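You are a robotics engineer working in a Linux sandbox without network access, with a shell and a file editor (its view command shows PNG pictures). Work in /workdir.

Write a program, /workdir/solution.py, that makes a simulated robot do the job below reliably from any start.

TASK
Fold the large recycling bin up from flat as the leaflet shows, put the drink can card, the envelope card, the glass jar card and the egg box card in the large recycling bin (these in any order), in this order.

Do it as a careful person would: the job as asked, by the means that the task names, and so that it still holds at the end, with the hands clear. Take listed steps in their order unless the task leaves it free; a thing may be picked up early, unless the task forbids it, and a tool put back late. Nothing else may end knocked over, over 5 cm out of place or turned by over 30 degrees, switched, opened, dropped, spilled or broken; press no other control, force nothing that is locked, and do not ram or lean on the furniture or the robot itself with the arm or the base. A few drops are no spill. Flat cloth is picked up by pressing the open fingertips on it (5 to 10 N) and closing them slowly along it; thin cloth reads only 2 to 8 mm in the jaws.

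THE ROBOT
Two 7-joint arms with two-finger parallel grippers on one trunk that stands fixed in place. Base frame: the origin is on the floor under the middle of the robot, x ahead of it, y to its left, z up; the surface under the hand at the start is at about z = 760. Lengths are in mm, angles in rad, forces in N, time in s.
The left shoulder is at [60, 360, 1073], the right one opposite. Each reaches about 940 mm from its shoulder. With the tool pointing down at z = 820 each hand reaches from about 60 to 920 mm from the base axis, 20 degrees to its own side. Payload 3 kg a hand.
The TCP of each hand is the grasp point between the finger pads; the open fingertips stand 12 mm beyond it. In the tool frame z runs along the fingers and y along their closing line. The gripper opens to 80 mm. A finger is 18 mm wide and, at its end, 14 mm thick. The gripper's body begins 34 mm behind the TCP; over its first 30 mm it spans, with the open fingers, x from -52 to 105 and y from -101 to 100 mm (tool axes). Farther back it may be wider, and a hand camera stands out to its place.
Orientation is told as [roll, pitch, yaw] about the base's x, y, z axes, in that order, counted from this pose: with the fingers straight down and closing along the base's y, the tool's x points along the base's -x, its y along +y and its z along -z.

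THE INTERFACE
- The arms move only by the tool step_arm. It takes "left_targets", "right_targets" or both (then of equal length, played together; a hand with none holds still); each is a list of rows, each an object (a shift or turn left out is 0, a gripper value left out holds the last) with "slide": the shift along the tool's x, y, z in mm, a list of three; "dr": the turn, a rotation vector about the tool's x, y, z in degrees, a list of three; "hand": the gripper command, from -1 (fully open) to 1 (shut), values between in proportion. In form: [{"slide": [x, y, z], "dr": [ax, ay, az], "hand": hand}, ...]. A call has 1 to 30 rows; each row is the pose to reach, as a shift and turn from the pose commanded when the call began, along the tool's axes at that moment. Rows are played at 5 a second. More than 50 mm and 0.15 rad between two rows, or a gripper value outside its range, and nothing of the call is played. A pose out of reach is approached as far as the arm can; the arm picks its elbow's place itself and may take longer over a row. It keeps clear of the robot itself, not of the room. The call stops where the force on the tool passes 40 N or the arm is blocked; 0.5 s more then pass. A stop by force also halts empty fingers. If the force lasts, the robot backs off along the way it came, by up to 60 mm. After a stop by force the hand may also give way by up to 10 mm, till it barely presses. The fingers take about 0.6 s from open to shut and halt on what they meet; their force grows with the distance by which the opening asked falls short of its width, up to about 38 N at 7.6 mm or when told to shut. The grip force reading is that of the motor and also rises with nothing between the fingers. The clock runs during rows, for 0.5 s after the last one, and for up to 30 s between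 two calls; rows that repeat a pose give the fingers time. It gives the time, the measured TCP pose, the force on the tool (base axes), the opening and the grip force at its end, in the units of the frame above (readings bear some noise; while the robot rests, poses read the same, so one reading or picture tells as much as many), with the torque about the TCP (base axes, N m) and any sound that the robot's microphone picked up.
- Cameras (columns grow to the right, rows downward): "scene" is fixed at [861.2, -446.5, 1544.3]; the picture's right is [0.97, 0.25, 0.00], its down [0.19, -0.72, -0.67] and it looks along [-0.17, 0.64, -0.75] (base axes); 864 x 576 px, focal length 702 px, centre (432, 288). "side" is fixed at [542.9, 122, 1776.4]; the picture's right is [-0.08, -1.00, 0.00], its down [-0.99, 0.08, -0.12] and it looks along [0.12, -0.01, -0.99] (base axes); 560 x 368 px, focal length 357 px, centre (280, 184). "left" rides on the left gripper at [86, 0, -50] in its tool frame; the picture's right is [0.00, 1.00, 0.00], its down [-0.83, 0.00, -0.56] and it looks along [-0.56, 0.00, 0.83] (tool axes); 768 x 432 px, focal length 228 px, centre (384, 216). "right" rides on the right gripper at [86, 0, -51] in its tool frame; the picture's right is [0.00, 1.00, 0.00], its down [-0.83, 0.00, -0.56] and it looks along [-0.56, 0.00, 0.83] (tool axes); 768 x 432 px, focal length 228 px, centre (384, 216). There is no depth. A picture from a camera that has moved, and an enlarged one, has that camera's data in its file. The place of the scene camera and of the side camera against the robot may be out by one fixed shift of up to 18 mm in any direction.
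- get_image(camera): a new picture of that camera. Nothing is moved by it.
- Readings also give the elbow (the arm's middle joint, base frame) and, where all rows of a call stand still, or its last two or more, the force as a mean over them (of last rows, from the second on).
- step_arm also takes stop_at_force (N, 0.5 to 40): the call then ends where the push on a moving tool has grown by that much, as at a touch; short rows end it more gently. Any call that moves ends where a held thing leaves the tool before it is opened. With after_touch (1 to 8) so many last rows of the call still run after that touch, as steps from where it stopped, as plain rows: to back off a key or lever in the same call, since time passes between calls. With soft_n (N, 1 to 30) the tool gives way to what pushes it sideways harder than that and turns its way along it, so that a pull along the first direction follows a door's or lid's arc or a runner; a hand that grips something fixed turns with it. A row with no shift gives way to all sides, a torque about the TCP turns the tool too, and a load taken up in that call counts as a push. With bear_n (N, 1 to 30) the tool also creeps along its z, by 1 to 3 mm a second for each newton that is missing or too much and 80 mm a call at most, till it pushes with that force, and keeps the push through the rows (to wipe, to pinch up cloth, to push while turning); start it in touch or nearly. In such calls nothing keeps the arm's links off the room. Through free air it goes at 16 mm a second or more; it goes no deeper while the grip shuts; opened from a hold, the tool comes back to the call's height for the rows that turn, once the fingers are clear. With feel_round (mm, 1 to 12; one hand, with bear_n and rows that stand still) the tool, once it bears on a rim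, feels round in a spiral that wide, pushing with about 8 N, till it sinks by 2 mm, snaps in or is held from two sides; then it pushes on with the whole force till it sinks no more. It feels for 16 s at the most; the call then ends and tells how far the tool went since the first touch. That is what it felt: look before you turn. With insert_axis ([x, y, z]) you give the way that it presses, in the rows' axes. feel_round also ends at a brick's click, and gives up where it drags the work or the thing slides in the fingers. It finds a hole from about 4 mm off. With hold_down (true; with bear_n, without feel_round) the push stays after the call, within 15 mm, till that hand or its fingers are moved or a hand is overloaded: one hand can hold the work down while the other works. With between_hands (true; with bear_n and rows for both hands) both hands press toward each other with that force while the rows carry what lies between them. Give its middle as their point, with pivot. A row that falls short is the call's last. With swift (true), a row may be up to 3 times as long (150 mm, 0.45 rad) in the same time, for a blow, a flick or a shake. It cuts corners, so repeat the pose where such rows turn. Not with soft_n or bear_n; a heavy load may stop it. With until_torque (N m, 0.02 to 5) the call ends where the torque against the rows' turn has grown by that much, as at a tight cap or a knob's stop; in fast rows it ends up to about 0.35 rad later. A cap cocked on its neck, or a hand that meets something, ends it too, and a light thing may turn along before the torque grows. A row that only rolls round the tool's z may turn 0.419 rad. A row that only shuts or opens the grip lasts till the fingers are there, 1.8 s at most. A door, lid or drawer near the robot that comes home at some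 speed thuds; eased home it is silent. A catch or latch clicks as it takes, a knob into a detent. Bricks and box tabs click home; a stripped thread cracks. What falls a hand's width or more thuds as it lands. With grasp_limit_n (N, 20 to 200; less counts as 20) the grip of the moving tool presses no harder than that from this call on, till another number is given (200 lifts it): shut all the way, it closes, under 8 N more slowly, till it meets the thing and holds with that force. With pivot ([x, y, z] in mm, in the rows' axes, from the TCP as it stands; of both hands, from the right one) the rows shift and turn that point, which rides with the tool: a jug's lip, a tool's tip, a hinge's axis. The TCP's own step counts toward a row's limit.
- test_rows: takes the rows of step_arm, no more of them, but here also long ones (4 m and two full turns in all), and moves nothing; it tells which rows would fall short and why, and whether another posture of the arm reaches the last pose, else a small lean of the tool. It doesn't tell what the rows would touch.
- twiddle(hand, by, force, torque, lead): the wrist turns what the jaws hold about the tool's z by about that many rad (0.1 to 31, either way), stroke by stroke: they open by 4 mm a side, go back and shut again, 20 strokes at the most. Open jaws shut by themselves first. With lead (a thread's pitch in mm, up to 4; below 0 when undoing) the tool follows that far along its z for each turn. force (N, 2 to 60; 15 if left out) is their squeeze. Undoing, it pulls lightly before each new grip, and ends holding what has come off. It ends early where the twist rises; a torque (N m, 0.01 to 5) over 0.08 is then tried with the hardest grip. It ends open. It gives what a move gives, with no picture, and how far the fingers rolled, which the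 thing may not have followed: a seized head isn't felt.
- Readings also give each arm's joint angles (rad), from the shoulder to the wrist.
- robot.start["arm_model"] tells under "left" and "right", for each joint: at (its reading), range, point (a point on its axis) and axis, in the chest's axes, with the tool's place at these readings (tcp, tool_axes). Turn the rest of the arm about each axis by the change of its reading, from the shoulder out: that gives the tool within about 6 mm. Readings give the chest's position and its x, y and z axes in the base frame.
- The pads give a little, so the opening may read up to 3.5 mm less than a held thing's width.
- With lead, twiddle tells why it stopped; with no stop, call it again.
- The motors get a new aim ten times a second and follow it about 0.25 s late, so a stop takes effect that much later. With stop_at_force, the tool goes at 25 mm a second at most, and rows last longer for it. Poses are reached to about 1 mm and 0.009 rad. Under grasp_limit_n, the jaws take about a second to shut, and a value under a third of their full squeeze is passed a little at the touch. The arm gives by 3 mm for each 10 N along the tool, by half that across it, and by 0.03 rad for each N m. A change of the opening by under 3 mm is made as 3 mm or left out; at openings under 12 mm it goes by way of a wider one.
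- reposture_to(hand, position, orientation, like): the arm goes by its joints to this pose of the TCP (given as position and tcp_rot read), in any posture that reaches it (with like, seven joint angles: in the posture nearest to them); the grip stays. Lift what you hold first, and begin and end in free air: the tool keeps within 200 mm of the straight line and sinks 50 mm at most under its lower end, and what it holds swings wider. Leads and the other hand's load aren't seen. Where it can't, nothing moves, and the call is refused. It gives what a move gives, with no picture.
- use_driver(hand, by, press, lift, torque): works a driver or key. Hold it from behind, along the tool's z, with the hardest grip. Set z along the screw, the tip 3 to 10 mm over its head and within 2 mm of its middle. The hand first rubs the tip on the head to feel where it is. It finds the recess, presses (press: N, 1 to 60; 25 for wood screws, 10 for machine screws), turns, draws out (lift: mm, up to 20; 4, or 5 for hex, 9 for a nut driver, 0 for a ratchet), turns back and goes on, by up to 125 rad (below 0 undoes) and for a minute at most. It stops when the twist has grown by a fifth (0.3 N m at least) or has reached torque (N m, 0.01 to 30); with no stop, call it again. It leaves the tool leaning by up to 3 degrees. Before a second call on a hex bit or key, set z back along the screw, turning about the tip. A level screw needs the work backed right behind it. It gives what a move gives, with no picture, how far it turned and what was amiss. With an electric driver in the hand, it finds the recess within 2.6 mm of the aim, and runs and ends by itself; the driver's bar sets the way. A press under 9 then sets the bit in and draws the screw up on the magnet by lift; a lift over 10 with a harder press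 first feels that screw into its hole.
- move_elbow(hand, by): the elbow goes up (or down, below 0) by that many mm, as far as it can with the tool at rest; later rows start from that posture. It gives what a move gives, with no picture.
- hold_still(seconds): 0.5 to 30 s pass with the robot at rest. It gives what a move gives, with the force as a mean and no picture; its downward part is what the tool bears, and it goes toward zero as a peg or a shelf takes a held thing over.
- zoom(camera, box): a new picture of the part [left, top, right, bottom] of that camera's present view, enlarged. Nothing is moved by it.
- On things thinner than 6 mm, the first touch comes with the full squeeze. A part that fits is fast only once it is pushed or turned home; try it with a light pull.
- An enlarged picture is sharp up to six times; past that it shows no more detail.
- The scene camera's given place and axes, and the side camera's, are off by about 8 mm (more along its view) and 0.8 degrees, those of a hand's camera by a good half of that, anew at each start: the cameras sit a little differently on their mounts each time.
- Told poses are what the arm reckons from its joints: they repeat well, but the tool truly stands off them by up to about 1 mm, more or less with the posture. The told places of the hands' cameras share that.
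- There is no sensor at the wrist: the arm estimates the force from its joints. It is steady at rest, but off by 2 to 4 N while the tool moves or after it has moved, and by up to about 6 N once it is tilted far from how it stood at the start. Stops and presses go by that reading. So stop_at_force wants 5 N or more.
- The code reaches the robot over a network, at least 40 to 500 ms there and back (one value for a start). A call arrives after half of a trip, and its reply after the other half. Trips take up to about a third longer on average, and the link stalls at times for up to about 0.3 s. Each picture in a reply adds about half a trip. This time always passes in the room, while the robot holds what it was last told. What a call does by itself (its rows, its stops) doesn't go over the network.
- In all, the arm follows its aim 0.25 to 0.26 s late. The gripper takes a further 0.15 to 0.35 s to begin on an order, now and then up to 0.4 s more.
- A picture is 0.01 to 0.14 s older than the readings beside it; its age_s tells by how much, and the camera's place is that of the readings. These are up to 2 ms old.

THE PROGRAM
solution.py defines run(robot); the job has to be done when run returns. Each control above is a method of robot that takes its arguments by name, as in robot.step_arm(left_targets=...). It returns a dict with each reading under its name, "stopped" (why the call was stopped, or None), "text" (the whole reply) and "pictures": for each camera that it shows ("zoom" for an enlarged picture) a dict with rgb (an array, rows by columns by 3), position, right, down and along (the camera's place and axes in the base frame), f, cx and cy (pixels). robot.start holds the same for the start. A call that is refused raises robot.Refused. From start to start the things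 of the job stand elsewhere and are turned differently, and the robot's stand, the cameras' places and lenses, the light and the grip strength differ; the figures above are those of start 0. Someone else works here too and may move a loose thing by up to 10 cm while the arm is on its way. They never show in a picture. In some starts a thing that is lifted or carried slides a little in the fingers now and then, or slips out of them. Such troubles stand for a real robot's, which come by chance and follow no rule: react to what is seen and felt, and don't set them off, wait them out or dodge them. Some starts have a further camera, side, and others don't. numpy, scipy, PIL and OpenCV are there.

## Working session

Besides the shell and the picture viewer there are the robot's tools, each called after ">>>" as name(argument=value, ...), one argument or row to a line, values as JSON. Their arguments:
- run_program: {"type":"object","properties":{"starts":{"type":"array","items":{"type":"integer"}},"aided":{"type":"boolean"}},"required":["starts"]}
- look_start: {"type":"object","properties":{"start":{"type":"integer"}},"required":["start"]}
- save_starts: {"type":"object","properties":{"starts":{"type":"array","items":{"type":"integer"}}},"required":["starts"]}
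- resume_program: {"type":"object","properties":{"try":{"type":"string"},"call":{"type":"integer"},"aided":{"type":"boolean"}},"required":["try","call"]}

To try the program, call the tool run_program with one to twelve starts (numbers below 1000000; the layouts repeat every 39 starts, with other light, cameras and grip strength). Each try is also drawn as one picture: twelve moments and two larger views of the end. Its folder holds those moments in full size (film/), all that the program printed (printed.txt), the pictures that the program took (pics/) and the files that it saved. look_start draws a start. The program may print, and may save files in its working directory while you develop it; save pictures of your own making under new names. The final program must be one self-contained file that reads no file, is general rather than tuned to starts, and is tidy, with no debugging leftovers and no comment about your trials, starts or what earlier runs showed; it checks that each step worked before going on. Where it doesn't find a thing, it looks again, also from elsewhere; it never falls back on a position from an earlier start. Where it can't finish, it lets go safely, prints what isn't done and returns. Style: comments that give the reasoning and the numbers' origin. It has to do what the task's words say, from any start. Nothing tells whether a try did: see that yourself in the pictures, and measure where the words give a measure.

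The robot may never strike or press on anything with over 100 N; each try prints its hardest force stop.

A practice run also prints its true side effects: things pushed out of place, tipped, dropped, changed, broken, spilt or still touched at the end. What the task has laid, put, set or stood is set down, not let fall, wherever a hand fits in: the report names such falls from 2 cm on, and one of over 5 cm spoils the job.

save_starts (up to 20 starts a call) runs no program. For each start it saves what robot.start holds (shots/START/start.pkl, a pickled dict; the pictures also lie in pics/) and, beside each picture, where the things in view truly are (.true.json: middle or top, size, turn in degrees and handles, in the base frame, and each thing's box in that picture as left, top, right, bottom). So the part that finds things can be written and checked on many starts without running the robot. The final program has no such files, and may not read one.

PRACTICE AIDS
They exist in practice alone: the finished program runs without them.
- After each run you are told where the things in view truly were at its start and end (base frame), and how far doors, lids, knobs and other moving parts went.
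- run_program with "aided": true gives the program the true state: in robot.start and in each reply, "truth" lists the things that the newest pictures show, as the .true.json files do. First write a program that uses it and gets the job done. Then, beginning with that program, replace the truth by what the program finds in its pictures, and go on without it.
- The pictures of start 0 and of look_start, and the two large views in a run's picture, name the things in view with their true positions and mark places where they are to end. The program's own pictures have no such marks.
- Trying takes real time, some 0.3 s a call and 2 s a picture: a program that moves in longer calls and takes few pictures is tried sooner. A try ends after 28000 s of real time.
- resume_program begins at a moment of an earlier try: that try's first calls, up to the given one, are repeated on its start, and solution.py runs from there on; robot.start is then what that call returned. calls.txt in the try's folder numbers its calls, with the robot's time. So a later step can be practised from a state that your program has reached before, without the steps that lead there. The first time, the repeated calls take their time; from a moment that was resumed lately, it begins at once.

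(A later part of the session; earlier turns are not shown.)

View /workdir/dev/sheet_083.png

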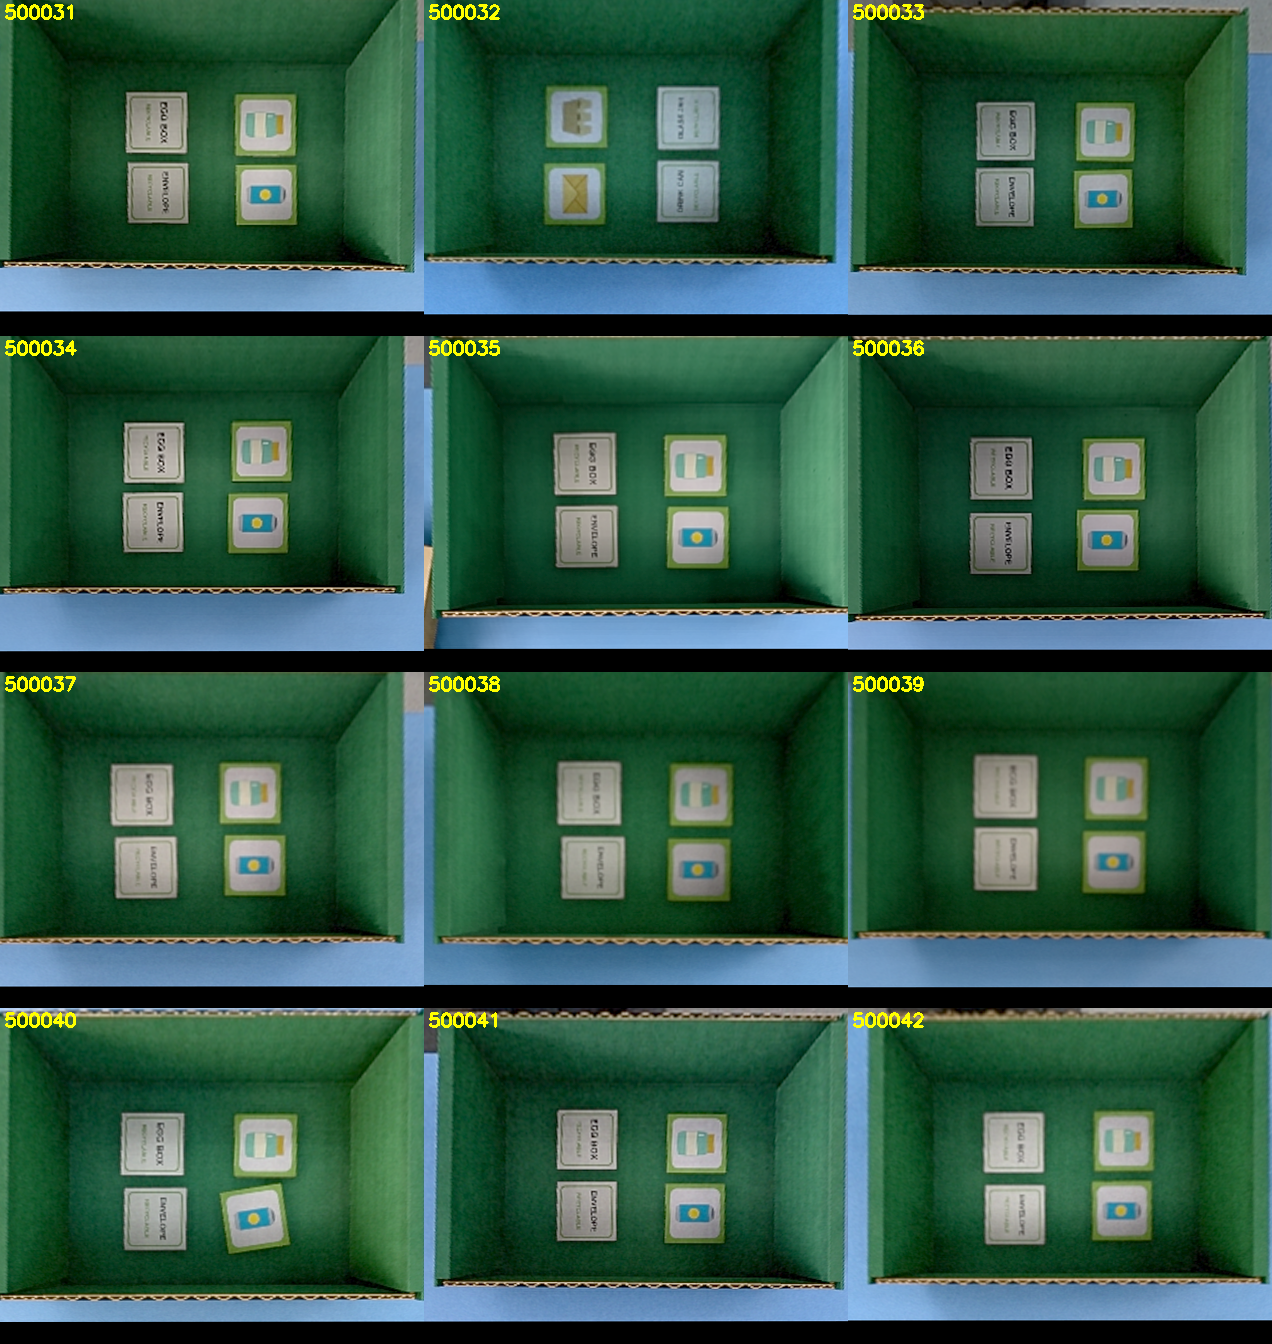

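>>> run_program(
  starts=[500043,500044,500045,500046,500047,500048,500049,500050,500051,500052,500053,500054],
)

```text
start 500043: the program ran to its end; ended at 462 s after 247 calls; force stops 0; side effects: none; picture: runs/084_start500043/film.png
truly, at the start (base frame, mm): large recycling bin middle [519.0, 224.0, 761.0], turned 78.0 degrees; drink can card middle [544.0, -178.0, 786.0], turned 108.0 degrees; large recycling bin top [515.0, 225.0, 762.0], turned 78.0 degrees; envelope card middle [516.0, -91.0, 786.0], turned 108.0 degrees; glass jar card middle [483.0, -173.0, 786.0], turned 108.0 degrees; egg box card middle [455.0, -86.0, 786.0], turned 108.0 degrees; large recycling bin front wall middle [597.0, 208.0, 761.0], turned to -0.0 degrees (shut 90.0, open 0.0); large recycling bin right outer wall middle [541.0, 327.0, 761.0], turned to 0.0 degrees (shut 90.0, open 0.0); large recycling bin right front ear middle [615.0, 302.0, 761.0], turned to -0.0 degrees (shut 90.0, open 0.0); tea bag card middle [530.0, -134.0, 786.0], turned 108.0 degrees; large recycling bin back wall middle [441.0, 241.0, 761.0], turned to -0.0 degrees (shut 90.0, open 0.0); glue tube card middle [469.0, -129.0, 786.0], turned 108.0 degrees; large recycling bin right wall top middle [547.0, 357.0, 761.0], turned to -0.0 degrees (shut 90.0, open 0.0); large recycling bin right back ear middle [463.0, 334.0, 761.0], turned to -0.0 degrees (shut 90.0, open 0.0); large recycling bin left front ear middle [575.0, 115.0, 761.0], turned to -0.0 degrees (shut 90.0, open 0.0); large recycling bin left outer wall middle [497.0, 122.0, 761.0], turned to 0.0 degrees (shut 90.0, open 0.0)
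truly, at the end (base frame, mm): large recycling bin middle [444.0, 248.0, 761.0], turned -90.0 degrees; drink can card middle [461.0, 274.0, 763.0], turned -180.0 degrees; large recycling bin top [448.0, 248.0, 762.0], turned -90.0 degrees; envelope card middle [462.0, 222.0, 763.0], turned -180.0 degrees; glass jar card middle [424.0, 276.0, 763.0], turned -180.0 degrees; egg box card middle [427.0, 222.0, 763.0], turned -180.0 degrees; large recycling bin left wall top middle [444.0, 321.0, 818.0], turned to 91.0 degrees (shut 90.0, open 0.0); large recycling bin left front ear middle [415.0, 321.0, 788.0], turned to 89.4 degrees (shut 90.0, open 0.0); large recycling bin left outer wall middle [444.0, 324.0, 790.0], turned to 89.5 degrees (shut 90.0, open 0.0); large recycling bin left inner wall middle [444.0, 319.0, 790.0], turned to 88.3 degrees (shut 90.0, open 0.0); large recycling bin left back ear middle [473.0, 321.0, 788.0], turned to 89.4 degrees (shut 90.0, open 0.0); large recycling bin front wall middle [393.0, 248.0, 790.0], turned to 90.2 degrees (shut 90.0, open 0.0); large recycling bin back wall middle [495.0, 248.0, 790.0], turned to 90.3 degrees (shut 90.0, open 0.0); large recycling bin right wall top middle [444.0, 174.0, 818.0], turned to 91.1 degrees (shut 90.0, open 0.0); large recycling bin right front ear middle [416.0, 174.0, 788.0], turned to 89.4 degrees (shut 90.0, open 0.0); large recycling bin right inner wall middle [444.0, 177.0, 790.0], turned to 88.2 degrees (shut 90.0, open 0.0)
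truly, parts that move: large recycling bin front wall turns from 90 (shut) to 0 (open) degrees: -0 at the start, -0 to 154.2 on the way, 90.2 at the end; large recycling bin right outer wall turns from 90 (shut) to 0 (open) degrees: 0 at the start, 0 to 90.4 on the way, 89.5 at the end; large recycling bin right front ear turns from 90 (shut) to 0 (open) degrees: -0 at the start, -29.6 to 172.1 on the way, 89.4 at the end; large recycling bin back wall turns from 90 (shut) to 0 (open) degrees: -0 at the start, -0 to 154.2 on the way, 90.3 at the end; large recycling bin right wall top turns from 90 (shut) to 0 (open) degrees: -0 at the start, -0 to 103.6 on the way, 91.1 at the end; large recycling bin right back ear turns from 90 (shut) to 0 (open) degrees: -0 at the start, -29.9 to 172.1 on the way, 89.4 at the end; large recycling bin left front ear turns from 90 (shut) to 0 (open) degrees: -0 at the start, -29.6 to 172.1 on the way, 89.4 at the end; large recycling bin left outer wall turns from 90 (shut) to 0 (open) degrees: 0 at the start, -0.1 to 90.4 on the way, 89.5 at the end

start 500044: the program ran to its end; ended at 555 s after 264 calls; force stops 0; side effects: none; picture: runs/084_start500044/film.png
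truly, at the start (base frame, mm): large recycling bin middle [599.0, 113.0, 763.0], turned -43.0 degrees; drink can card middle [507.0, -195.0, 786.0], turned 8.0 degrees; large recycling bin top [602.0, 116.0, 764.0], turned -43.0 degrees; envelope card middle [598.0, -181.0, 786.0], turned 8.0 degrees; glass jar card middle [521.0, -136.0, 786.0], turned 8.0 degrees; egg box card middle [612.0, -123.0, 786.0], turned 8.0 degrees; tea bag card middle [552.0, -188.0, 786.0], turned 8.0 degrees; large recycling bin back wall middle [653.0, 171.0, 763.0], turned to 0.0 degrees (shut 90.0, open 0.0); large recycling bin left back ear middle [582.0, 235.0, 762.0], turned to -0.0 degrees (shut 90.0, open 0.0); sweet wrapper card middle [643.0, -175.0, 786.0], turned 8.0 degrees; large recycling bin right back ear middle [722.0, 105.0, 764.0], turned to 0.0 degrees (shut 90.0, open 0.0); glue tube card middle [567.0, -129.0, 786.0], turned 8.0 degrees; large recycling bin left outer wall middle [522.0, 184.0, 762.0], turned to 0.2 degrees (shut 90.0, open 0.0); card holder middle [571.0, -157.0, 769.0], turned 8.0 degrees; banana peel card middle [745.0, 125.0, 762.0], turned -59.0 degrees; large recycling bin left wall top middle [500.0, 205.0, 762.0], turned to 0.1 degrees (shut 90.0, open 0.0)
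truly, at the end (base frame, mm): 
truly, parts that move: large recycling bin back wall turns from 90 (shut) to 0 (open) degrees: 0 at the start, 0 to 154 on the way, 89.6 at the end; large recycling bin left back ear turns from 90 (shut) to 0 (open) degrees: -0 at the start, -28.9 to 172 on the way, 89.4 at the end; large recycling bin right back ear turns from 90 (shut) to 0 (open) degrees: 0 at the start, -28.9 to 172 on the way, 89.4 at the end; large recycling bin left outer wall turns from 90 (shut) to 0 (open) degrees: 0.2 at the start, 0 to 90.4 on the way, 89.5 at the end; large recycling bin left wall top turns from 90 (shut) to 0 (open) degrees: 0.1 at the start, -0 to 103.6 on the way, 91.2 at the end; large recycling bin left inner wall turns from 90 (shut) to 0 (open) degrees: 0 at the start, 0 to 98.4 on the way, 88 at the end; large recycling bin left front ear turns from 90 (shut) to 0 (open) degrees: 0.3 at the start, -27.7 to 172 on the way, 89.4 at the end; large recycling bin front wall turns from 90 (shut) to 0 (open) degrees: 0 at the start, 0 to 153.7 on the way, 90 at the end

start 500045: the program ran to its end; ended at 442 s after 236 calls; force stops 0; side effects: none; picture: runs/084_start500045/film.png
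truly, at the start (base frame, mm): large recycling bin middle [651.0, 183.0, 761.0], turned 110.0 degrees; drink can card middle [564.0, -163.0, 786.0], turned -89.0 degrees; large recycling bin top [647.0, 181.0, 762.0], turned 110.0 degrees; envelope card middle [566.0, -255.0, 786.0], turned -89.0 degrees; glass jar card middle [621.0, -185.0, 786.0], turned -89.0 degrees; egg box card middle [622.0, -277.0, 786.0], turned -89.0 degrees; sweet wrapper card middle [567.0, -301.0, 786.0], turned -89.0 degrees; tea bag card middle [565.0, -209.0, 786.0], turned -89.0 degrees; glue tube card middle [622.0, -231.0, 786.0], turned -89.0 degrees; large recycling bin back wall middle [576.0, 155.0, 761.0], turned to -0.0 degrees (shut 90.0, open 0.0); large recycling bin right back ear middle [545.0, 246.0, 761.0], turned to 0.0 degrees (shut 90.0, open 0.0); card holder middle [594.0, -232.0, 769.0], turned -89.0 degrees; large recycling bin right outer wall middle [615.0, 281.0, 761.0], turned to -0.0 degrees (shut 90.0, open 0.0); large recycling bin right wall top middle [605.0, 310.0, 761.0], turned to 0.0 degrees (shut 90.0, open 0.0); large recycling bin left back ear middle [610.0, 66.0, 761.0], turned to -0.0 degrees (shut 90.0, open 0.0); large recycling bin right inner wall middle [594.0, 338.0, 761.0], turned to 0.0 degrees (shut 90.0, open 0.0)
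truly, at the end (base frame, mm): large recycling bin middle [564.0, 184.0, 761.0], turned -90.0 degrees; drink can card middle [581.0, 212.0, 763.0], turned 0.0 degrees; large recycling bin top [568.0, 184.0, 762.0], turned -90.0 degrees; envelope card middle [581.0, 157.0, 763.0], turned 0.0 degrees; glass jar card middle [543.0, 211.0, 763.0], turned 0.0 degrees; egg box card middle [545.0, 159.0, 763.0], turned 0.0 degrees; sweet wrapper card middle [568.0, -301.0, 786.0], turned -89.0 degrees; large recycling bin left wall top middle [564.0, 258.0, 818.0], turned to 91.4 degrees (shut 90.0, open 0.0); large recycling bin left front ear middle [535.0, 258.0, 788.0], turned to 89.4 degrees (shut 90.0, open 0.0); large recycling bin left outer wall middle [564.0, 260.0, 790.0], turned to 89.5 degrees (shut 90.0, open 0.0); large recycling bin left inner wall middle [564.0, 255.0, 790.0], turned to 87.9 degrees (shut 90.0, open 0.0); large recycling bin left back ear middle [592.0, 258.0, 788.0], turned to 89.4 degrees (shut 90.0, open 0.0); large recycling bin front wall middle [513.0, 184.0, 790.0], turned to 90.4 degrees (shut 90.0, open 0.0); tea bag card middle [566.0, -209.0, 786.0], turned -89.0 degrees
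truly, parts that move: large recycling bin back wall turns from 90 (shut) to 0 (open) degrees: -0 at the start, -0 to 153.8 on the way, 90.4 at the end; large recycling bin right back ear turns from 90 (shut) to 0 (open) degrees: 0 at the start, -27.9 to 172 on the way, 89.4 at the end; large recycling bin right outer wall turns from 90 (shut) to 0 (open) degrees: -0 at the start, -0 to 90.4 on the way, 89.5 at the end; large recycling bin right wall top turns from 90 (shut) to 0 (open) degrees: 0 at the start, 0 to 103.5 on the way, 91.5 at the end; large recycling bin left back ear turns from 90 (shut) to 0 (open) degrees: -0 at the start, -27.9 to 172 on the way, 89.4 at the end; large recycling bin right inner wall turns from 90 (shut) to 0 (open) degrees: 0 at the start, 0 to 94.4 on the way, 87.8 at the end; large recycling bin right front ear turns from 90 (shut) to 0 (open) degrees: -0 at the start, -30.4 to 172 on the way, 89.4 at the end; large recycling bin left outer wall turns from 90 (shut) to 0 (open) degrees: 0 at the start, -0.1 to 90.4 on the way, 89.5 at the end

start 500046: the program ran to its end; ended at 488 s after 252 calls; force stops 0; side effects: none; picture: runs/084_start500046/film.png
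truly, at the start (base frame, mm): large recycling bin middle [559.0, 176.0, 761.0], turned 36.0 degrees; drink can card middle [504.0, -243.0, 786.0], turned 73.0 degrees; large recycling bin top [556.0, 179.0, 762.0], turned 36.0 degrees; envelope card middle [532.0, -155.0, 786.0], turned 73.0 degrees; glass jar card middle [458.0, -204.0, 786.0], turned 73.0 degrees; egg box card middle [485.0, -117.0, 786.0], turned 73.0 degrees; tea bag card middle [518.0, -199.0, 786.0], turned 73.0 degrees; glue tube card middle [472.0, -160.0, 786.0], turned 73.0 degrees; large recycling bin back wall middle [512.0, 240.0, 761.0], turned to 0.0 degrees (shut 90.0, open 0.0); large recycling bin front wall middle [605.0, 111.0, 761.0], turned to 0.0 degrees (shut 90.0, open 0.0); large recycling bin right outer wall middle [644.0, 237.0, 761.0], turned to 0.1 degrees (shut 90.0, open 0.0); card holder middle [498.0, -169.0, 769.0], turned 73.0 degrees; large recycling bin left outer wall middle [474.0, 115.0, 761.0], turned to 0.0 degrees (shut 90.0, open 0.0); large recycling bin right back ear middle [591.0, 295.0, 761.0], turned to -0.0 degrees (shut 90.0, open 0.0); large recycling bin right front ear middle [682.0, 168.0, 761.0], turned to 0.2 degrees (shut 90.0, open 0.0); large recycling bin right wall top middle [669.0, 255.0, 761.0], turned to 0.0 degrees (shut 90.0, open 0.0)
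truly, at the end (base frame, mm): 
truly, parts that move: large recycling bin back wall turns from 90 (shut) to 0 (open) degrees: 0 at the start, 0 to 154 on the way, 90.3 at the end; large recycling bin front wall turns from 90 (shut) to 0 (open) degrees: 0 at the start, 0 to 154.7 on the way, 90.1 at the end; large recycling bin right outer wall turns from 90 (shut) to 0 (open) degrees: 0.1 at the start, -0 to 90.4 on the way, 89.5 at the end; large recycling bin left outer wall turns from 90 (shut) to 0 (open) degrees: 0 at the start, -0.5 to 90.4 on the way, 89.5 at the end; large recycling bin right back ear turns from 90 (shut) to 0 (open) degrees: -0 at the start, -29 to 172.1 on the way, 89.4 at the end; large recycling bin right front ear turns from 90 (shut) to 0 (open) degrees: 0.2 at the start, -31.7 to 172.1 on the way, 89.4 at the end; large recycling bin right wall top turns from 90 (shut) to 0 (open) degrees: 0 at the start, 0 to 103.2 on the way, 91.4 at the end; large recycling bin left back ear turns from 90 (shut) to 0 (open) degrees: 0 at the start, -29 to 172.1 on the way, 89.4 at the end

start 500047: the program ran to its end; ended at 480 s after 242 calls; force stops 0; side effects: none; picture: runs/084_start500047/film.png
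truly, at the start (base frame, mm): large recycling bin middle [625.0, 224.0, 761.0], turned 68.0 degrees; drink can card middle [588.0, -16.0, 786.0], turned -82.0 degrees; large recycling bin top [621.0, 226.0, 762.0], turned 68.0 degrees; envelope card middle [601.0, -108.0, 786.0], turned -82.0 degrees; glass jar card middle [647.0, -32.0, 786.0], turned -82.0 degrees; egg box card middle [659.0, -123.0, 786.0], turned -82.0 degrees; sweet wrapper card middle [607.0, -153.0, 786.0], turned -82.0 degrees; large recycling bin left back ear middle [517.0, 164.0, 761.0], turned to 0.0 degrees (shut 90.0, open 0.0); glue tube card middle [653.0, -77.0, 786.0], turned -82.0 degrees; tea bag card middle [595.0, -62.0, 786.0], turned -82.0 degrees; large recycling bin back wall middle [551.0, 254.0, 761.0], turned to -0.0 degrees (shut 90.0, open 0.0); card holder middle [625.0, -81.0, 769.0], turned -82.0 degrees; large recycling bin left outer wall middle [586.0, 127.0, 761.0], turned to 0.0 degrees (shut 90.0, open 0.0); large recycling bin left wall top middle [575.0, 99.0, 761.0], turned to -0.0 degrees (shut 90.0, open 0.0); large recycling bin left inner wall middle [564.0, 71.0, 761.0], turned to -0.0 degrees (shut 90.0, open 0.0); large recycling bin right back ear middle [588.0, 342.0, 761.0], turned to -0.0 degrees (shut 90.0, open 0.0)
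truly, at the end (base frame, mm): 
truly, parts that move: large recycling bin left back ear turns from 90 (shut) to 0 (open) degrees: 0 at the start, -27.6 to 172.1 on the way, 89.4 at the end; large recycling bin back wall turns from 90 (shut) to 0 (open) degrees: -0 at the start, -0 to 153.7 on the way, 90.2 at the end; large recycling bin left outer wall turns from 90 (shut) to 0 (open) degrees: 0 at the start, -0.1 to 90.4 on the way, 89.5 at the end; large recycling bin left wall top turns from 90 (shut) to 0 (open) degrees: -0 at the start, -1 to 103.3 on the way, 91 at the end; large recycling bin left inner wall turns from 90 (shut) to 0 (open) degrees: -0 at the start, -0 to 101.8 on the way, 88.3 at the end; large recycling bin right back ear turns from 90 (shut) to 0 (open) degrees: -0 at the start, -27.6 to 172.1 on the way, 89.4 at the end; large recycling bin left front ear turns from 90 (shut) to 0 (open) degrees: -0 at the start, -30.4 to 172.1 on the way, 89.4 at the end; large recycling bin right outer wall turns from 90 (shut) to 0 (open) degrees: 0 at the start, 0 to 90.4 on the way, 89.5 at the end

start 500048: the program ran to its end; ended at 567 s after 269 calls; force stops 0; side effects: none; picture: runs/084_start500048/film.png
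truly, at the start (base frame, mm): large recycling bin middle [659.0, 117.0, 762.0], turned -175.0 degrees; drink can card middle [575.0, -252.0, 786.0], turned -95.0 degrees; large recycling bin top [659.0, 113.0, 763.0], turned -175.0 degrees; envelope card middle [568.0, -344.0, 786.0], turned -95.0 degrees; glass jar card middle [629.0, -280.0, 786.0], turned -95.0 degrees; egg box card middle [622.0, -371.0, 786.0], turned -95.0 degrees; large recycling bin right front ear middle [557.0, 186.0, 761.0], turned to 0.2 degrees (shut 90.0, open 0.0); large recycling bin right outer wall middle [555.0, 108.0, 761.0], turned to 0.6 degrees (shut 90.0, open 0.0); large recycling bin right wall top middle [524.0, 105.0, 761.0], turned to 0.2 degrees (shut 90.0, open 0.0); sweet wrapper card middle [564.0, -390.0, 786.0], turned -95.0 degrees; large recycling bin right inner wall middle [494.0, 102.0, 761.0], turned to 0.1 degrees (shut 90.0, open 0.0); glue tube card middle [625.0, -325.0, 786.0], turned -95.0 degrees; tea bag card middle [571.0, -298.0, 786.0], turned -95.0 degrees; large recycling bin front wall middle [652.0, 196.0, 762.0], turned to -0.0 degrees (shut 90.0, open 0.0); large recycling bin right back ear middle [570.0, 31.0, 761.0], turned to 0.2 degrees (shut 90.0, open 0.0); card holder middle [598.0, -323.0, 769.0], turned -95.0 degrees
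truly, at the end (base frame, mm): 
truly, parts that move: large recycling bin right front ear turns from 90 (shut) to 0 (open) degrees: 0.2 at the start, -30.6 to 172 on the way, 89.4 at the end; large recycling bin right outer wall turns from 90 (shut) to 0 (open) degrees: 0.6 at the start, -0.5 to 90.5 on the way, 89.5 at the end; large recycling bin right wall top turns from 90 (shut) to 0 (open) degrees: 0.2 at the start, -1 to 103.2 on the way, 91 at the end; large recycling bin right inner wall turns from 90 (shut) to 0 (open) degrees: 0.1 at the start, 0 to 97 on the way, 88.3 at the end; large recycling bin front wall turns from 90 (shut) to 0 (open) degrees: -0 at the start, -0 to 154.4 on the way, 89.4 at the end; large recycling bin right back ear turns from 90 (shut) to 0 (open) degrees: 0.2 at the start, -27.6 to 172 on the way, 89.4 at the end; large recycling bin left front ear turns from 90 (shut) to 0 (open) degrees: -0 at the start, -30.7 to 172 on the way, 89.4 at the end; large recycling bin back wall turns from 90 (shut) to 0 (open) degrees: -0 at the start, -0 to 153.7 on the way, 90.1 at the end

start 500049: the program ran to its end; ended at 491 s after 270 calls; force stops 0; side effects: none; picture: runs/084_start500049/film.png
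truly, at the start (base frame, mm): large recycling bin middle [681.0, 96.0, 763.0], turned -161.0 degrees; drink can card middle [716.0, -179.0, 786.0], turned 127.0 degrees; large recycling bin top [682.0, 92.0, 764.0], turned -161.0 degrees; envelope card middle [660.0, -106.0, 786.0], turned 127.0 degrees; glass jar card middle [657.0, -195.0, 786.0], turned 127.0 degrees; egg box card middle [602.0, -122.0, 786.0], turned 127.0 degrees; glue tube card middle [630.0, -158.0, 786.0], turned 127.0 degrees; tea bag card middle [688.0, -143.0, 786.0], turned 127.0 degrees; card holder middle [652.0, -141.0, 769.0], turned 127.0 degrees; large recycling bin right front ear middle [565.0, 139.0, 761.0], turned to 0.1 degrees (shut 90.0, open 0.0); sweet wrapper card middle [633.0, -69.0, 786.0], turned 127.0 degrees; large recycling bin front wall middle [655.0, 171.0, 762.0], turned to -0.0 degrees (shut 90.0, open 0.0); large recycling bin right outer wall middle [582.0, 62.0, 762.0], turned to 0.1 degrees (shut 90.0, open 0.0); large recycling bin right wall top middle [553.0, 52.0, 761.0], turned to 0.0 degrees (shut 90.0, open 0.0); large recycling bin right inner wall middle [525.0, 42.0, 761.0], turned to -0.0 degrees (shut 90.0, open 0.0); large recycling bin left front ear middle [746.0, 201.0, 763.0], turned to -0.0 degrees (shut 90.0, open 0.0)
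truly, at the end (base frame, mm): 
truly, parts that move: large recycling bin right front ear turns from 90 (shut) to 0 (open) degrees: 0.1 at the start, -31.2 to 172 on the way, 89.4 at the end; large recycling bin front wall turns from 90 (shut) to 0 (open) degrees: -0 at the start, -0 to 154.5 on the way, 90.1 at the end; large recycling bin right outer wall turns from 90 (shut) to 0 (open) degrees: 0.1 at the start, -0.1 to 90.4 on the way, 89.5 at the end; large recycling bin right wall top turns from 90 (shut) to 0 (open) degrees: 0 at the start, -1 to 103.6 on the way, 92 at the end; large recycling bin right inner wall turns from 90 (shut) to 0 (open) degrees: -0 at the start, -0.2 to 105.2 on the way, 87.2 at the end; large recycling bin left front ear turns from 90 (shut) to 0 (open) degrees: -0 at the start, -31.3 to 172.1 on the way, 89.4 at the end; large recycling bin right back ear turns from 90 (shut) to 0 (open) degrees: -0 at the start, -29.3 to 172.1 on the way, 89.4 at the end; large recycling bin back wall turns from 90 (shut) to 0 (open) degrees: -0 at the start, -0 to 154.2 on the way, 90 at the end

start 500050: the program ran to its end; ended at 570 s after 274 calls; force stops 0; side effects: none; picture: runs/084_start500050/film.png
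truly, at the start (base frame, mm): large recycling bin middle [702.0, 229.0, 762.0], turned -180.0 degrees; drink can card middle [623.0, -121.0, 786.0], turned 19.0 degrees; large recycling bin top [702.0, 225.0, 763.0], turned -180.0 degrees; envelope card middle [710.0, -91.0, 786.0], turned 19.0 degrees; glass jar card middle [627.0, -61.0, 786.0], turned 19.0 degrees; egg box card middle [714.0, -31.0, 786.0], turned 19.0 degrees; tea bag card middle [667.0, -106.0, 786.0], turned 19.0 degrees; large recycling bin right front ear middle [606.0, 306.0, 761.0], turned to 0.1 degrees (shut 90.0, open 0.0); large recycling bin front wall middle [701.0, 309.0, 762.0], turned to -0.0 degrees (shut 90.0, open 0.0); large recycling bin right outer wall middle [597.0, 228.0, 761.0], turned to 0.4 degrees (shut 90.0, open 0.0); large recycling bin right wall top middle [566.0, 228.0, 761.0], turned to 0.1 degrees (shut 90.0, open 0.0); card holder middle [680.0, -72.0, 769.0], turned 19.0 degrees; glue tube card middle [671.0, -46.0, 786.0], turned 19.0 degrees; large recycling bin right inner wall middle [536.0, 228.0, 761.0], turned to 0.1 degrees (shut 90.0, open 0.0); sweet wrapper card middle [754.0, -77.0, 786.0], turned 19.0 degrees; large recycling bin right back ear middle [606.0, 151.0, 761.0], turned to 0.4 degrees (shut 90.0, open 0.0)
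truly, at the end (base frame, mm): 
truly, parts that move: large recycling bin right front ear turns from 90 (shut) to 0 (open) degrees: 0.1 at the start, -31.7 to 172.1 on the way, 89.4 at the end; large recycling bin front wall turns from 90 (shut) to 0 (open) degrees: -0 at the start, -0 to 154.6 on the way, 90.2 at the end; large recycling bin right outer wall turns from 90 (shut) to 0 (open) degrees: 0.4 at the start, -0.2 to 90.4 on the way, 89.5 at the end; large recycling bin right wall top turns from 90 (shut) to 0 (open) degrees: 0.1 at the start, -1 to 103.4 on the way, 90.9 at the end; large recycling bin right inner wall turns from 90 (shut) to 0 (open) degrees: 0.1 at the start, -0.1 to 104.7 on the way, 88.4 at the end; large recycling bin right back ear turns from 90 (shut) to 0 (open) degrees: 0.4 at the start, -28.4 to 172 on the way, 89.4 at the end; large recycling bin left front ear turns from 90 (shut) to 0 (open) degrees: -0 at the start, -31.8 to 172 on the way, 89.4 at the end; large recycling bin back wall turns from 90 (shut) to 0 (open) degrees: -0 at the start, -0 to 153.9 on the way, 89.9 at the end

start 500051: the program ran to its end; ended at 444 s after 233 calls; force stops 0; side effects: none; picture: runs/084_start500051/film.png
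truly, at the start (base frame, mm): large recycling bin middle [702.0, 213.0, 761.0], turned -97.0 degrees; drink can card middle [712.0, -99.0, 786.0], turned -173.0 degrees; large recycling bin top [706.0, 213.0, 762.0], turned -97.0 degrees; envelope card middle [620.0, -109.0, 786.0], turned -173.0 degrees; glass jar card middle [695.0, -157.0, 786.0], turned -173.0 degrees; egg box card middle [604.0, -167.0, 786.0], turned -173.0 degrees; sweet wrapper card middle [574.0, -114.0, 786.0], turned -173.0 degrees; glue tube card middle [649.0, -162.0, 786.0], turned -173.0 degrees; large recycling bin front wall middle [623.0, 223.0, 761.0], turned to -0.0 degrees (shut 90.0, open 0.0); tea bag card middle [666.0, -104.0, 786.0], turned -173.0 degrees; large recycling bin right front ear middle [613.0, 128.0, 761.0], turned to -0.0 degrees (shut 90.0, open 0.0); card holder middle [646.0, -134.0, 769.0], turned -173.0 degrees; large recycling bin left front ear middle [637.0, 318.0, 761.0], turned to -0.0 degrees (shut 90.0, open 0.0); large recycling bin right outer wall middle [689.0, 110.0, 761.0], turned to 0.0 degrees (shut 90.0, open 0.0); large recycling bin right wall top middle [685.0, 79.0, 761.0], turned to -0.0 degrees (shut 90.0, open 0.0); large recycling bin right inner wall middle [681.0, 49.0, 761.0], turned to -0.0 degrees (shut 90.0, open 0.0)
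truly, at the end (base frame, mm): large recycling bin middle [595.0, 172.0, 761.0], turned 90.0 degrees; drink can card middle [613.0, 198.0, 763.0], turned 0.0 degrees; large recycling bin top [591.0, 172.0, 762.0], turned 90.0 degrees; envelope card middle [613.0, 144.0, 763.0], turned 0.0 degrees; glass jar card middle [577.0, 197.0, 763.0], turned 0.0 degrees; egg box card middle [576.0, 143.0, 763.0], turned 0.0 degrees; large recycling bin right wall top middle [594.0, 246.0, 818.0], turned to 90.7 degrees (shut 90.0, open 0.0); large recycling bin right back ear middle [565.0, 245.0, 788.0], turned to 89.4 degrees (shut 90.0, open 0.0); large recycling bin right outer wall middle [594.0, 248.0, 790.0], turned to 89.5 degrees (shut 90.0, open 0.0); large recycling bin right inner wall middle [594.0, 243.0, 790.0], turned to 88.6 degrees (shut 90.0, open 0.0)
truly, parts that move: large recycling bin front wall turns from 90 (shut) to 0 (open) degrees: -0 at the start, -0 to 153.3 on the way, 90.1 at the end; large recycling bin right front ear turns from 90 (shut) to 0 (open) degrees: -0 at the start, -27.5 to 172.1 on the way, 89.4 at the end; large recycling bin left front ear turns from 90 (shut) to 0 (open) degrees: -0 at the start, -27.5 to 172.1 on the way, 89.4 at the end; large recycling bin right outer wall turns from 90 (shut) to 0 (open) degrees: 0 at the start, -0.1 to 90.4 on the way, 89.5 at the end; large recycling bin right wall top turns from 90 (shut) to 0 (open) degrees: -0 at the start, -0.9 to 103.2 on the way, 90.7 at the end; large recycling bin right inner wall turns from 90 (shut) to 0 (open) degrees: -0 at the start, -0 to 96 on the way, 88.6 at the end; large recycling bin left outer wall turns from 90 (shut) to 0 (open) degrees: 0 at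 the start, 0 to 90.4 on the way, 89.5 at the end; large recycling bin left wall top turns from 90 (shut) to 0 (open) degrees: -0 at the start, -0 to 103.6 on the way, 91.6 at the end

start 500052: the program ran to its end; ended at 479 s after 251 calls; force stops 0; side effects: none; picture: runs/084_start500052/film.png
truly, at the start (base frame, mm): large recycling bin middle [743.0, 199.0, 761.0], turned 55.0 degrees; drink can card middle [791.0, -127.0, 786.0], turned -161.0 degrees; large recycling bin top [740.0, 202.0, 762.0], turned 55.0 degrees; envelope card middle [704.0, -157.0, 786.0], turned -161.0 degrees; glass jar card middle [787.0, -187.0, 786.0], turned -161.0 degrees; egg box card middle [700.0, -217.0, 786.0], turned -161.0 degrees; large recycling bin left back ear middle [625.0, 166.0, 761.0], turned to 0.0 degrees (shut 90.0, open 0.0); large recycling bin back wall middle [678.0, 245.0, 761.0], turned to 0.0 degrees (shut 90.0, open 0.0); large recycling bin left outer wall middle [683.0, 114.0, 761.0], turned to -0.0 degrees (shut 90.0, open 0.0); large recycling bin left wall top middle [666.0, 89.0, 761.0], turned to -0.0 degrees (shut 90.0, open 0.0); large recycling bin left inner wall middle [648.0, 64.0, 761.0], turned to 0.0 degrees (shut 90.0, open 0.0); large recycling bin right back ear middle [735.0, 322.0, 761.0], turned to -0.0 degrees (shut 90.0, open 0.0); large recycling bin left front ear middle [752.0, 76.0, 761.0], turned to -0.0 degrees (shut 90.0, open 0.0); large recycling bin front wall middle [809.0, 154.0, 761.0], turned to 0.0 degrees (shut 90.0, open 0.0); sweet wrapper card middle [660.0, -172.0, 786.0], turned -161.0 degrees; large recycling bin right outer wall middle [804.0, 285.0, 761.0], turned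 to 0.0 degrees (shut 90.0, open 0.0)
truly, at the end (base frame, mm): 
truly, parts that move: large recycling bin left back ear turns from 90 (shut) to 0 (open) degrees: 0 at the start, -27.5 to 172.1 on the way, 89.4 at the end; large recycling bin back wall turns from 90 (shut) to 0 (open) degrees: 0 at the start, 0 to 153.5 on the way, 90.1 at the end; large recycling bin left outer wall turns from 90 (shut) to 0 (open) degrees: -0 at the start, -0.1 to 90.3 on the way, 89.5 at the end; large recycling bin left wall top turns from 90 (shut) to 0 (open) degrees: -0 at the start, -1 to 102.8 on the way, 92.1 at the end; large recycling bin left inner wall turns from 90 (shut) to 0 (open) degrees: 0 at the start, 0 to 96 on the way, 87.2 at the end; large recycling bin right back ear turns from 90 (shut) to 0 (open) degrees: -0 at the start, -27.5 to 172.1 on the way, 89.4 at the end; large recycling bin left front ear turns from 90 (shut) to 0 (open) degrees: -0 at the start, -27.5 to 172.1 on the way, 89.4 at the end; large recycling bin front wall turns from 90 (shut) to 0 (open) degrees: 0 at the start, 0 to 153.7 on the way, 89.9 at the end

start 500053: the program ran to its end; ended at 497 s after 261 calls; force stops 0; side effects: none; picture: runs/084_start500053/film.png
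truly, at the start (base frame, mm): large recycling bin middle [632.0, 364.0, 761.0], turned -73.0 degrees; drink can card middle [517.0, -155.0, 786.0], turned 22.0 degrees; large recycling bin top [636.0, 366.0, 762.0], turned -73.0 degrees; envelope card middle [602.0, -120.0, 786.0], turned 22.0 degrees; glass jar card middle [517.0, -94.0, 786.0], turned 22.0 degrees; egg box card middle [603.0, -59.0, 786.0], turned 22.0 degrees; large recycling bin front wall middle [556.0, 341.0, 761.0], turned to -0.0 degrees (shut 90.0, open 0.0); large recycling bin right front ear middle [585.0, 250.0, 761.0], turned to -0.0 degrees (shut 90.0, open 0.0); large recycling bin left front ear middle [529.0, 433.0, 761.0], turned to 0.0 degrees (shut 90.0, open 0.0); tea bag card middle [560.0, -137.0, 786.0], turned 22.0 degrees; large recycling bin right outer wall middle [662.0, 264.0, 761.0], turned to -0.1 degrees (shut 90.0, open 0.0); glue tube card middle [560.0, -77.0, 786.0], turned 22.0 degrees; large recycling bin right wall top middle [671.0, 235.0, 761.0], turned to 0.0 degrees (shut 90.0, open 0.0); card holder middle [571.0, -103.0, 769.0], turned 22.0 degrees; sweet wrapper card middle [645.0, -102.0, 786.0], turned 22.0 degrees; large recycling bin left outer wall middle [601.0, 464.0, 761.0], turned to -0.0 degrees (shut 90.0, open 0.0)
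truly, at the end (base frame, mm): large recycling bin middle [493.0, 240.0, 761.0], turned 90.0 degrees; drink can card middle [508.0, 267.0, 763.0], turned -180.0 degrees; large recycling bin top [489.0, 240.0, 762.0], turned 90.0 degrees; envelope card middle [510.0, 213.0, 763.0], turned -179.0 degrees; glass jar card middle [474.0, 267.0, 763.0], turned -179.0 degrees; egg box card middle [474.0, 213.0, 763.0], turned -180.0 degrees; large recycling bin right wall top middle [493.0, 314.0, 818.0], turned to 91.3 degrees (shut 90.0, open 0.0); large recycling bin right back ear middle [464.0, 313.0, 788.0], turned to 89.4 degrees (shut 90.0, open 0.0); large recycling bin right outer wall middle [493.0, 316.0, 790.0], turned to 89.5 degrees (shut 90.0, open 0.0); large recycling bin right inner wall middle [493.0, 311.0, 790.0], turned to 87.9 degrees (shut 90.0, open 0.0); large recycling bin right front ear middle [522.0, 314.0, 788.0], turned to 89.4 degrees (shut 90.0, open 0.0); large recycling bin back wall middle [442.0, 240.0, 790.0], turned to 90.0 degrees (shut 90.0, open 0.0); large recycling bin front wall middle [544.0, 240.0, 790.0], turned to 90.4 degrees (shut 90.0, open 0.0); large recycling bin left wall top middle [493.0, 166.0, 818.0], turned to 91.3 degrees (shut 90.0, open 0.0); large recycling bin left back ear middle [465.0, 166.0, 788.0], turned to 89.4 degrees (shut 90.0, open 0.0); large recycling bin left inner wall middle [493.0, 169.0, 790.0], turned to 88.0 degrees (shut 90.0, open 0.0)
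truly, parts that move: large recycling bin front wall turns from 90 (shut) to 0 (open) degrees: -0 at the start, -0 to 153.6 on the way, 90.4 at the end; large recycling bin right front ear turns from 90 (shut) to 0 (open) degrees: -0 at the start, -27.5 to 172 on the way, 89.4 at the end; large recycling bin left front ear turns from 90 (shut) to 0 (open) degrees: 0 at the start, -27.5 to 172 on the way, 89.4 at the end; large recycling bin right outer wall turns from 90 (shut) to 0 (open) degrees: -0.1 at the start, -0.1 to 90.4 on the way, 89.5 at the end; large recycling bin right wall top turns from 90 (shut) to 0 (open) degrees: 0 at the start, -1 to 103.3 on the way, 91.3 at the end; large recycling bin left outer wall turns from 90 (shut) to 0 (open) degrees: -0 at the start, -0 to 90.4 on the way, 89.5 at the end; large recycling bin right inner wall turns from 90 (shut) to 0 (open) degrees: 0 at the start, 0 to 105.2 on the way, 87.9 at the end; large recycling bin left wall top turns from 90 (shut) to 0 (open) degrees: 0 at the start, 0 to 103.8 on the way, 91.3 at the end

start 500054: the program ran to its end; ended at 460 s after 248 calls; force stops 0; side effects: none; picture: runs/084_start500054/film.png
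truly, at the start (base frame, mm): large recycling bin middle [736.0, 238.0, 761.0], turned 104.0 degrees; drink can card middle [783.0, -106.0, 786.0], turned 147.0 degrees; large recycling bin top [732.0, 237.0, 762.0], turned 104.0 degrees; envelope card middle [706.0, -55.0, 786.0], turned 147.0 degrees; glass jar card middle [733.0, -140.0, 786.0], turned 147.0 degrees; egg box card middle [656.0, -89.0, 786.0], turned 147.0 degrees; glue tube card middle [694.0, -114.0, 786.0], turned 147.0 degrees; sweet wrapper card middle [668.0, -30.0, 786.0], turned 147.0 degrees; card holder middle [710.0, -91.0, 769.0], turned 147.0 degrees; tea bag card middle [744.0, -80.0, 786.0], turned 147.0 degrees; large recycling bin right back ear middle [637.0, 312.0, 761.0], turned to 0.0 degrees (shut 90.0, open 0.0); large recycling bin back wall middle [659.0, 218.0, 761.0], turned to -0.0 degrees (shut 90.0, open 0.0); large recycling bin right outer wall middle [710.0, 339.0, 761.0], turned to -0.0 degrees (shut 90.0, open 0.0); large recycling bin right wall top middle [702.0, 369.0, 761.0], turned to -0.0 degrees (shut 90.0, open 0.0); large recycling bin right inner wall middle [695.0, 398.0, 761.0], turned to 0.0 degrees (shut 90.0, open 0.0); large recycling bin left back ear middle [684.0, 126.0, 761.0], turned to -0.0 degrees (shut 90.0, open 0.0)
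truly, at the end (base frame, mm): large recycling bin middle [598.0, 170.0, 761.0], turned -90.0 degrees; drink can card middle [616.0, 196.0, 763.0], turned 180.0 degrees; large recycling bin top [602.0, 170.0, 762.0], turned -90.0 degrees; envelope card middle [614.0, 142.0, 763.0], turned 180.0 degrees; glass jar card middle [578.0, 195.0, 763.0], turned -180.0 degrees; egg box card middle [581.0, 140.0, 763.0], turned 180.0 degrees; large recycling bin left wall top middle [598.0, 244.0, 818.0], turned to 93.3 degrees (shut 90.0, open 0.0); large recycling bin left front ear middle [569.0, 243.0, 788.0], turned to 89.4 degrees (shut 90.0, open 0.0); large recycling bin left outer wall middle [598.0, 246.0, 790.0], turned to 89.5 degrees (shut 90.0, open 0.0); large recycling bin left inner wall middle [598.0, 241.0, 790.0], turned to 86.0 degrees (shut 90.0, open 0.0)
truly, parts that move: large recycling bin right back ear turns from 90 (shut) to 0 (open) degrees: 0 at the start, -27.5 to 172.1 on the way, 89.4 at the end; large recycling bin back wall turns from 90 (shut) to 0 (open) degrees: -0 at the start, -0 to 153.5 on the way, 90.2 at the end; large recycling bin right outer wall turns from 90 (shut) to 0 (open) degrees: -0 at the start, -0 to 90.4 on the way, 89.5 at the end; large recycling bin right wall top turns from 90 (shut) to 0 (open) degrees: -0 at the start, -0 to 103.3 on the way, 91 at the end; large recycling bin right inner wall turns from 90 (shut) to 0 (open) degrees: 0 at the start, 0 to 98.6 on the way, 88.3 at the end; large recycling bin left back ear turns from 90 (shut) to 0 (open) degrees: -0 at the start, -27.5 to 172 on the way, 89.4 at the end; large recycling bin right front ear turns from 90 (shut) to 0 (open) degrees: -0 at the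 start, -27.5 to 172.1 on the way, 89.4 at the end; large recycling bin front wall turns from 90 (shut) to 0 (open) degrees: 0 at the start, 0 to 153.7 on the way, 90.1 at the end
```

```bash
cd /workdir; python3 dev/sheet.py 084 >/dev/null; wc -c runs/084_*/printed.txt | tail -1
```

```text
0 total
```

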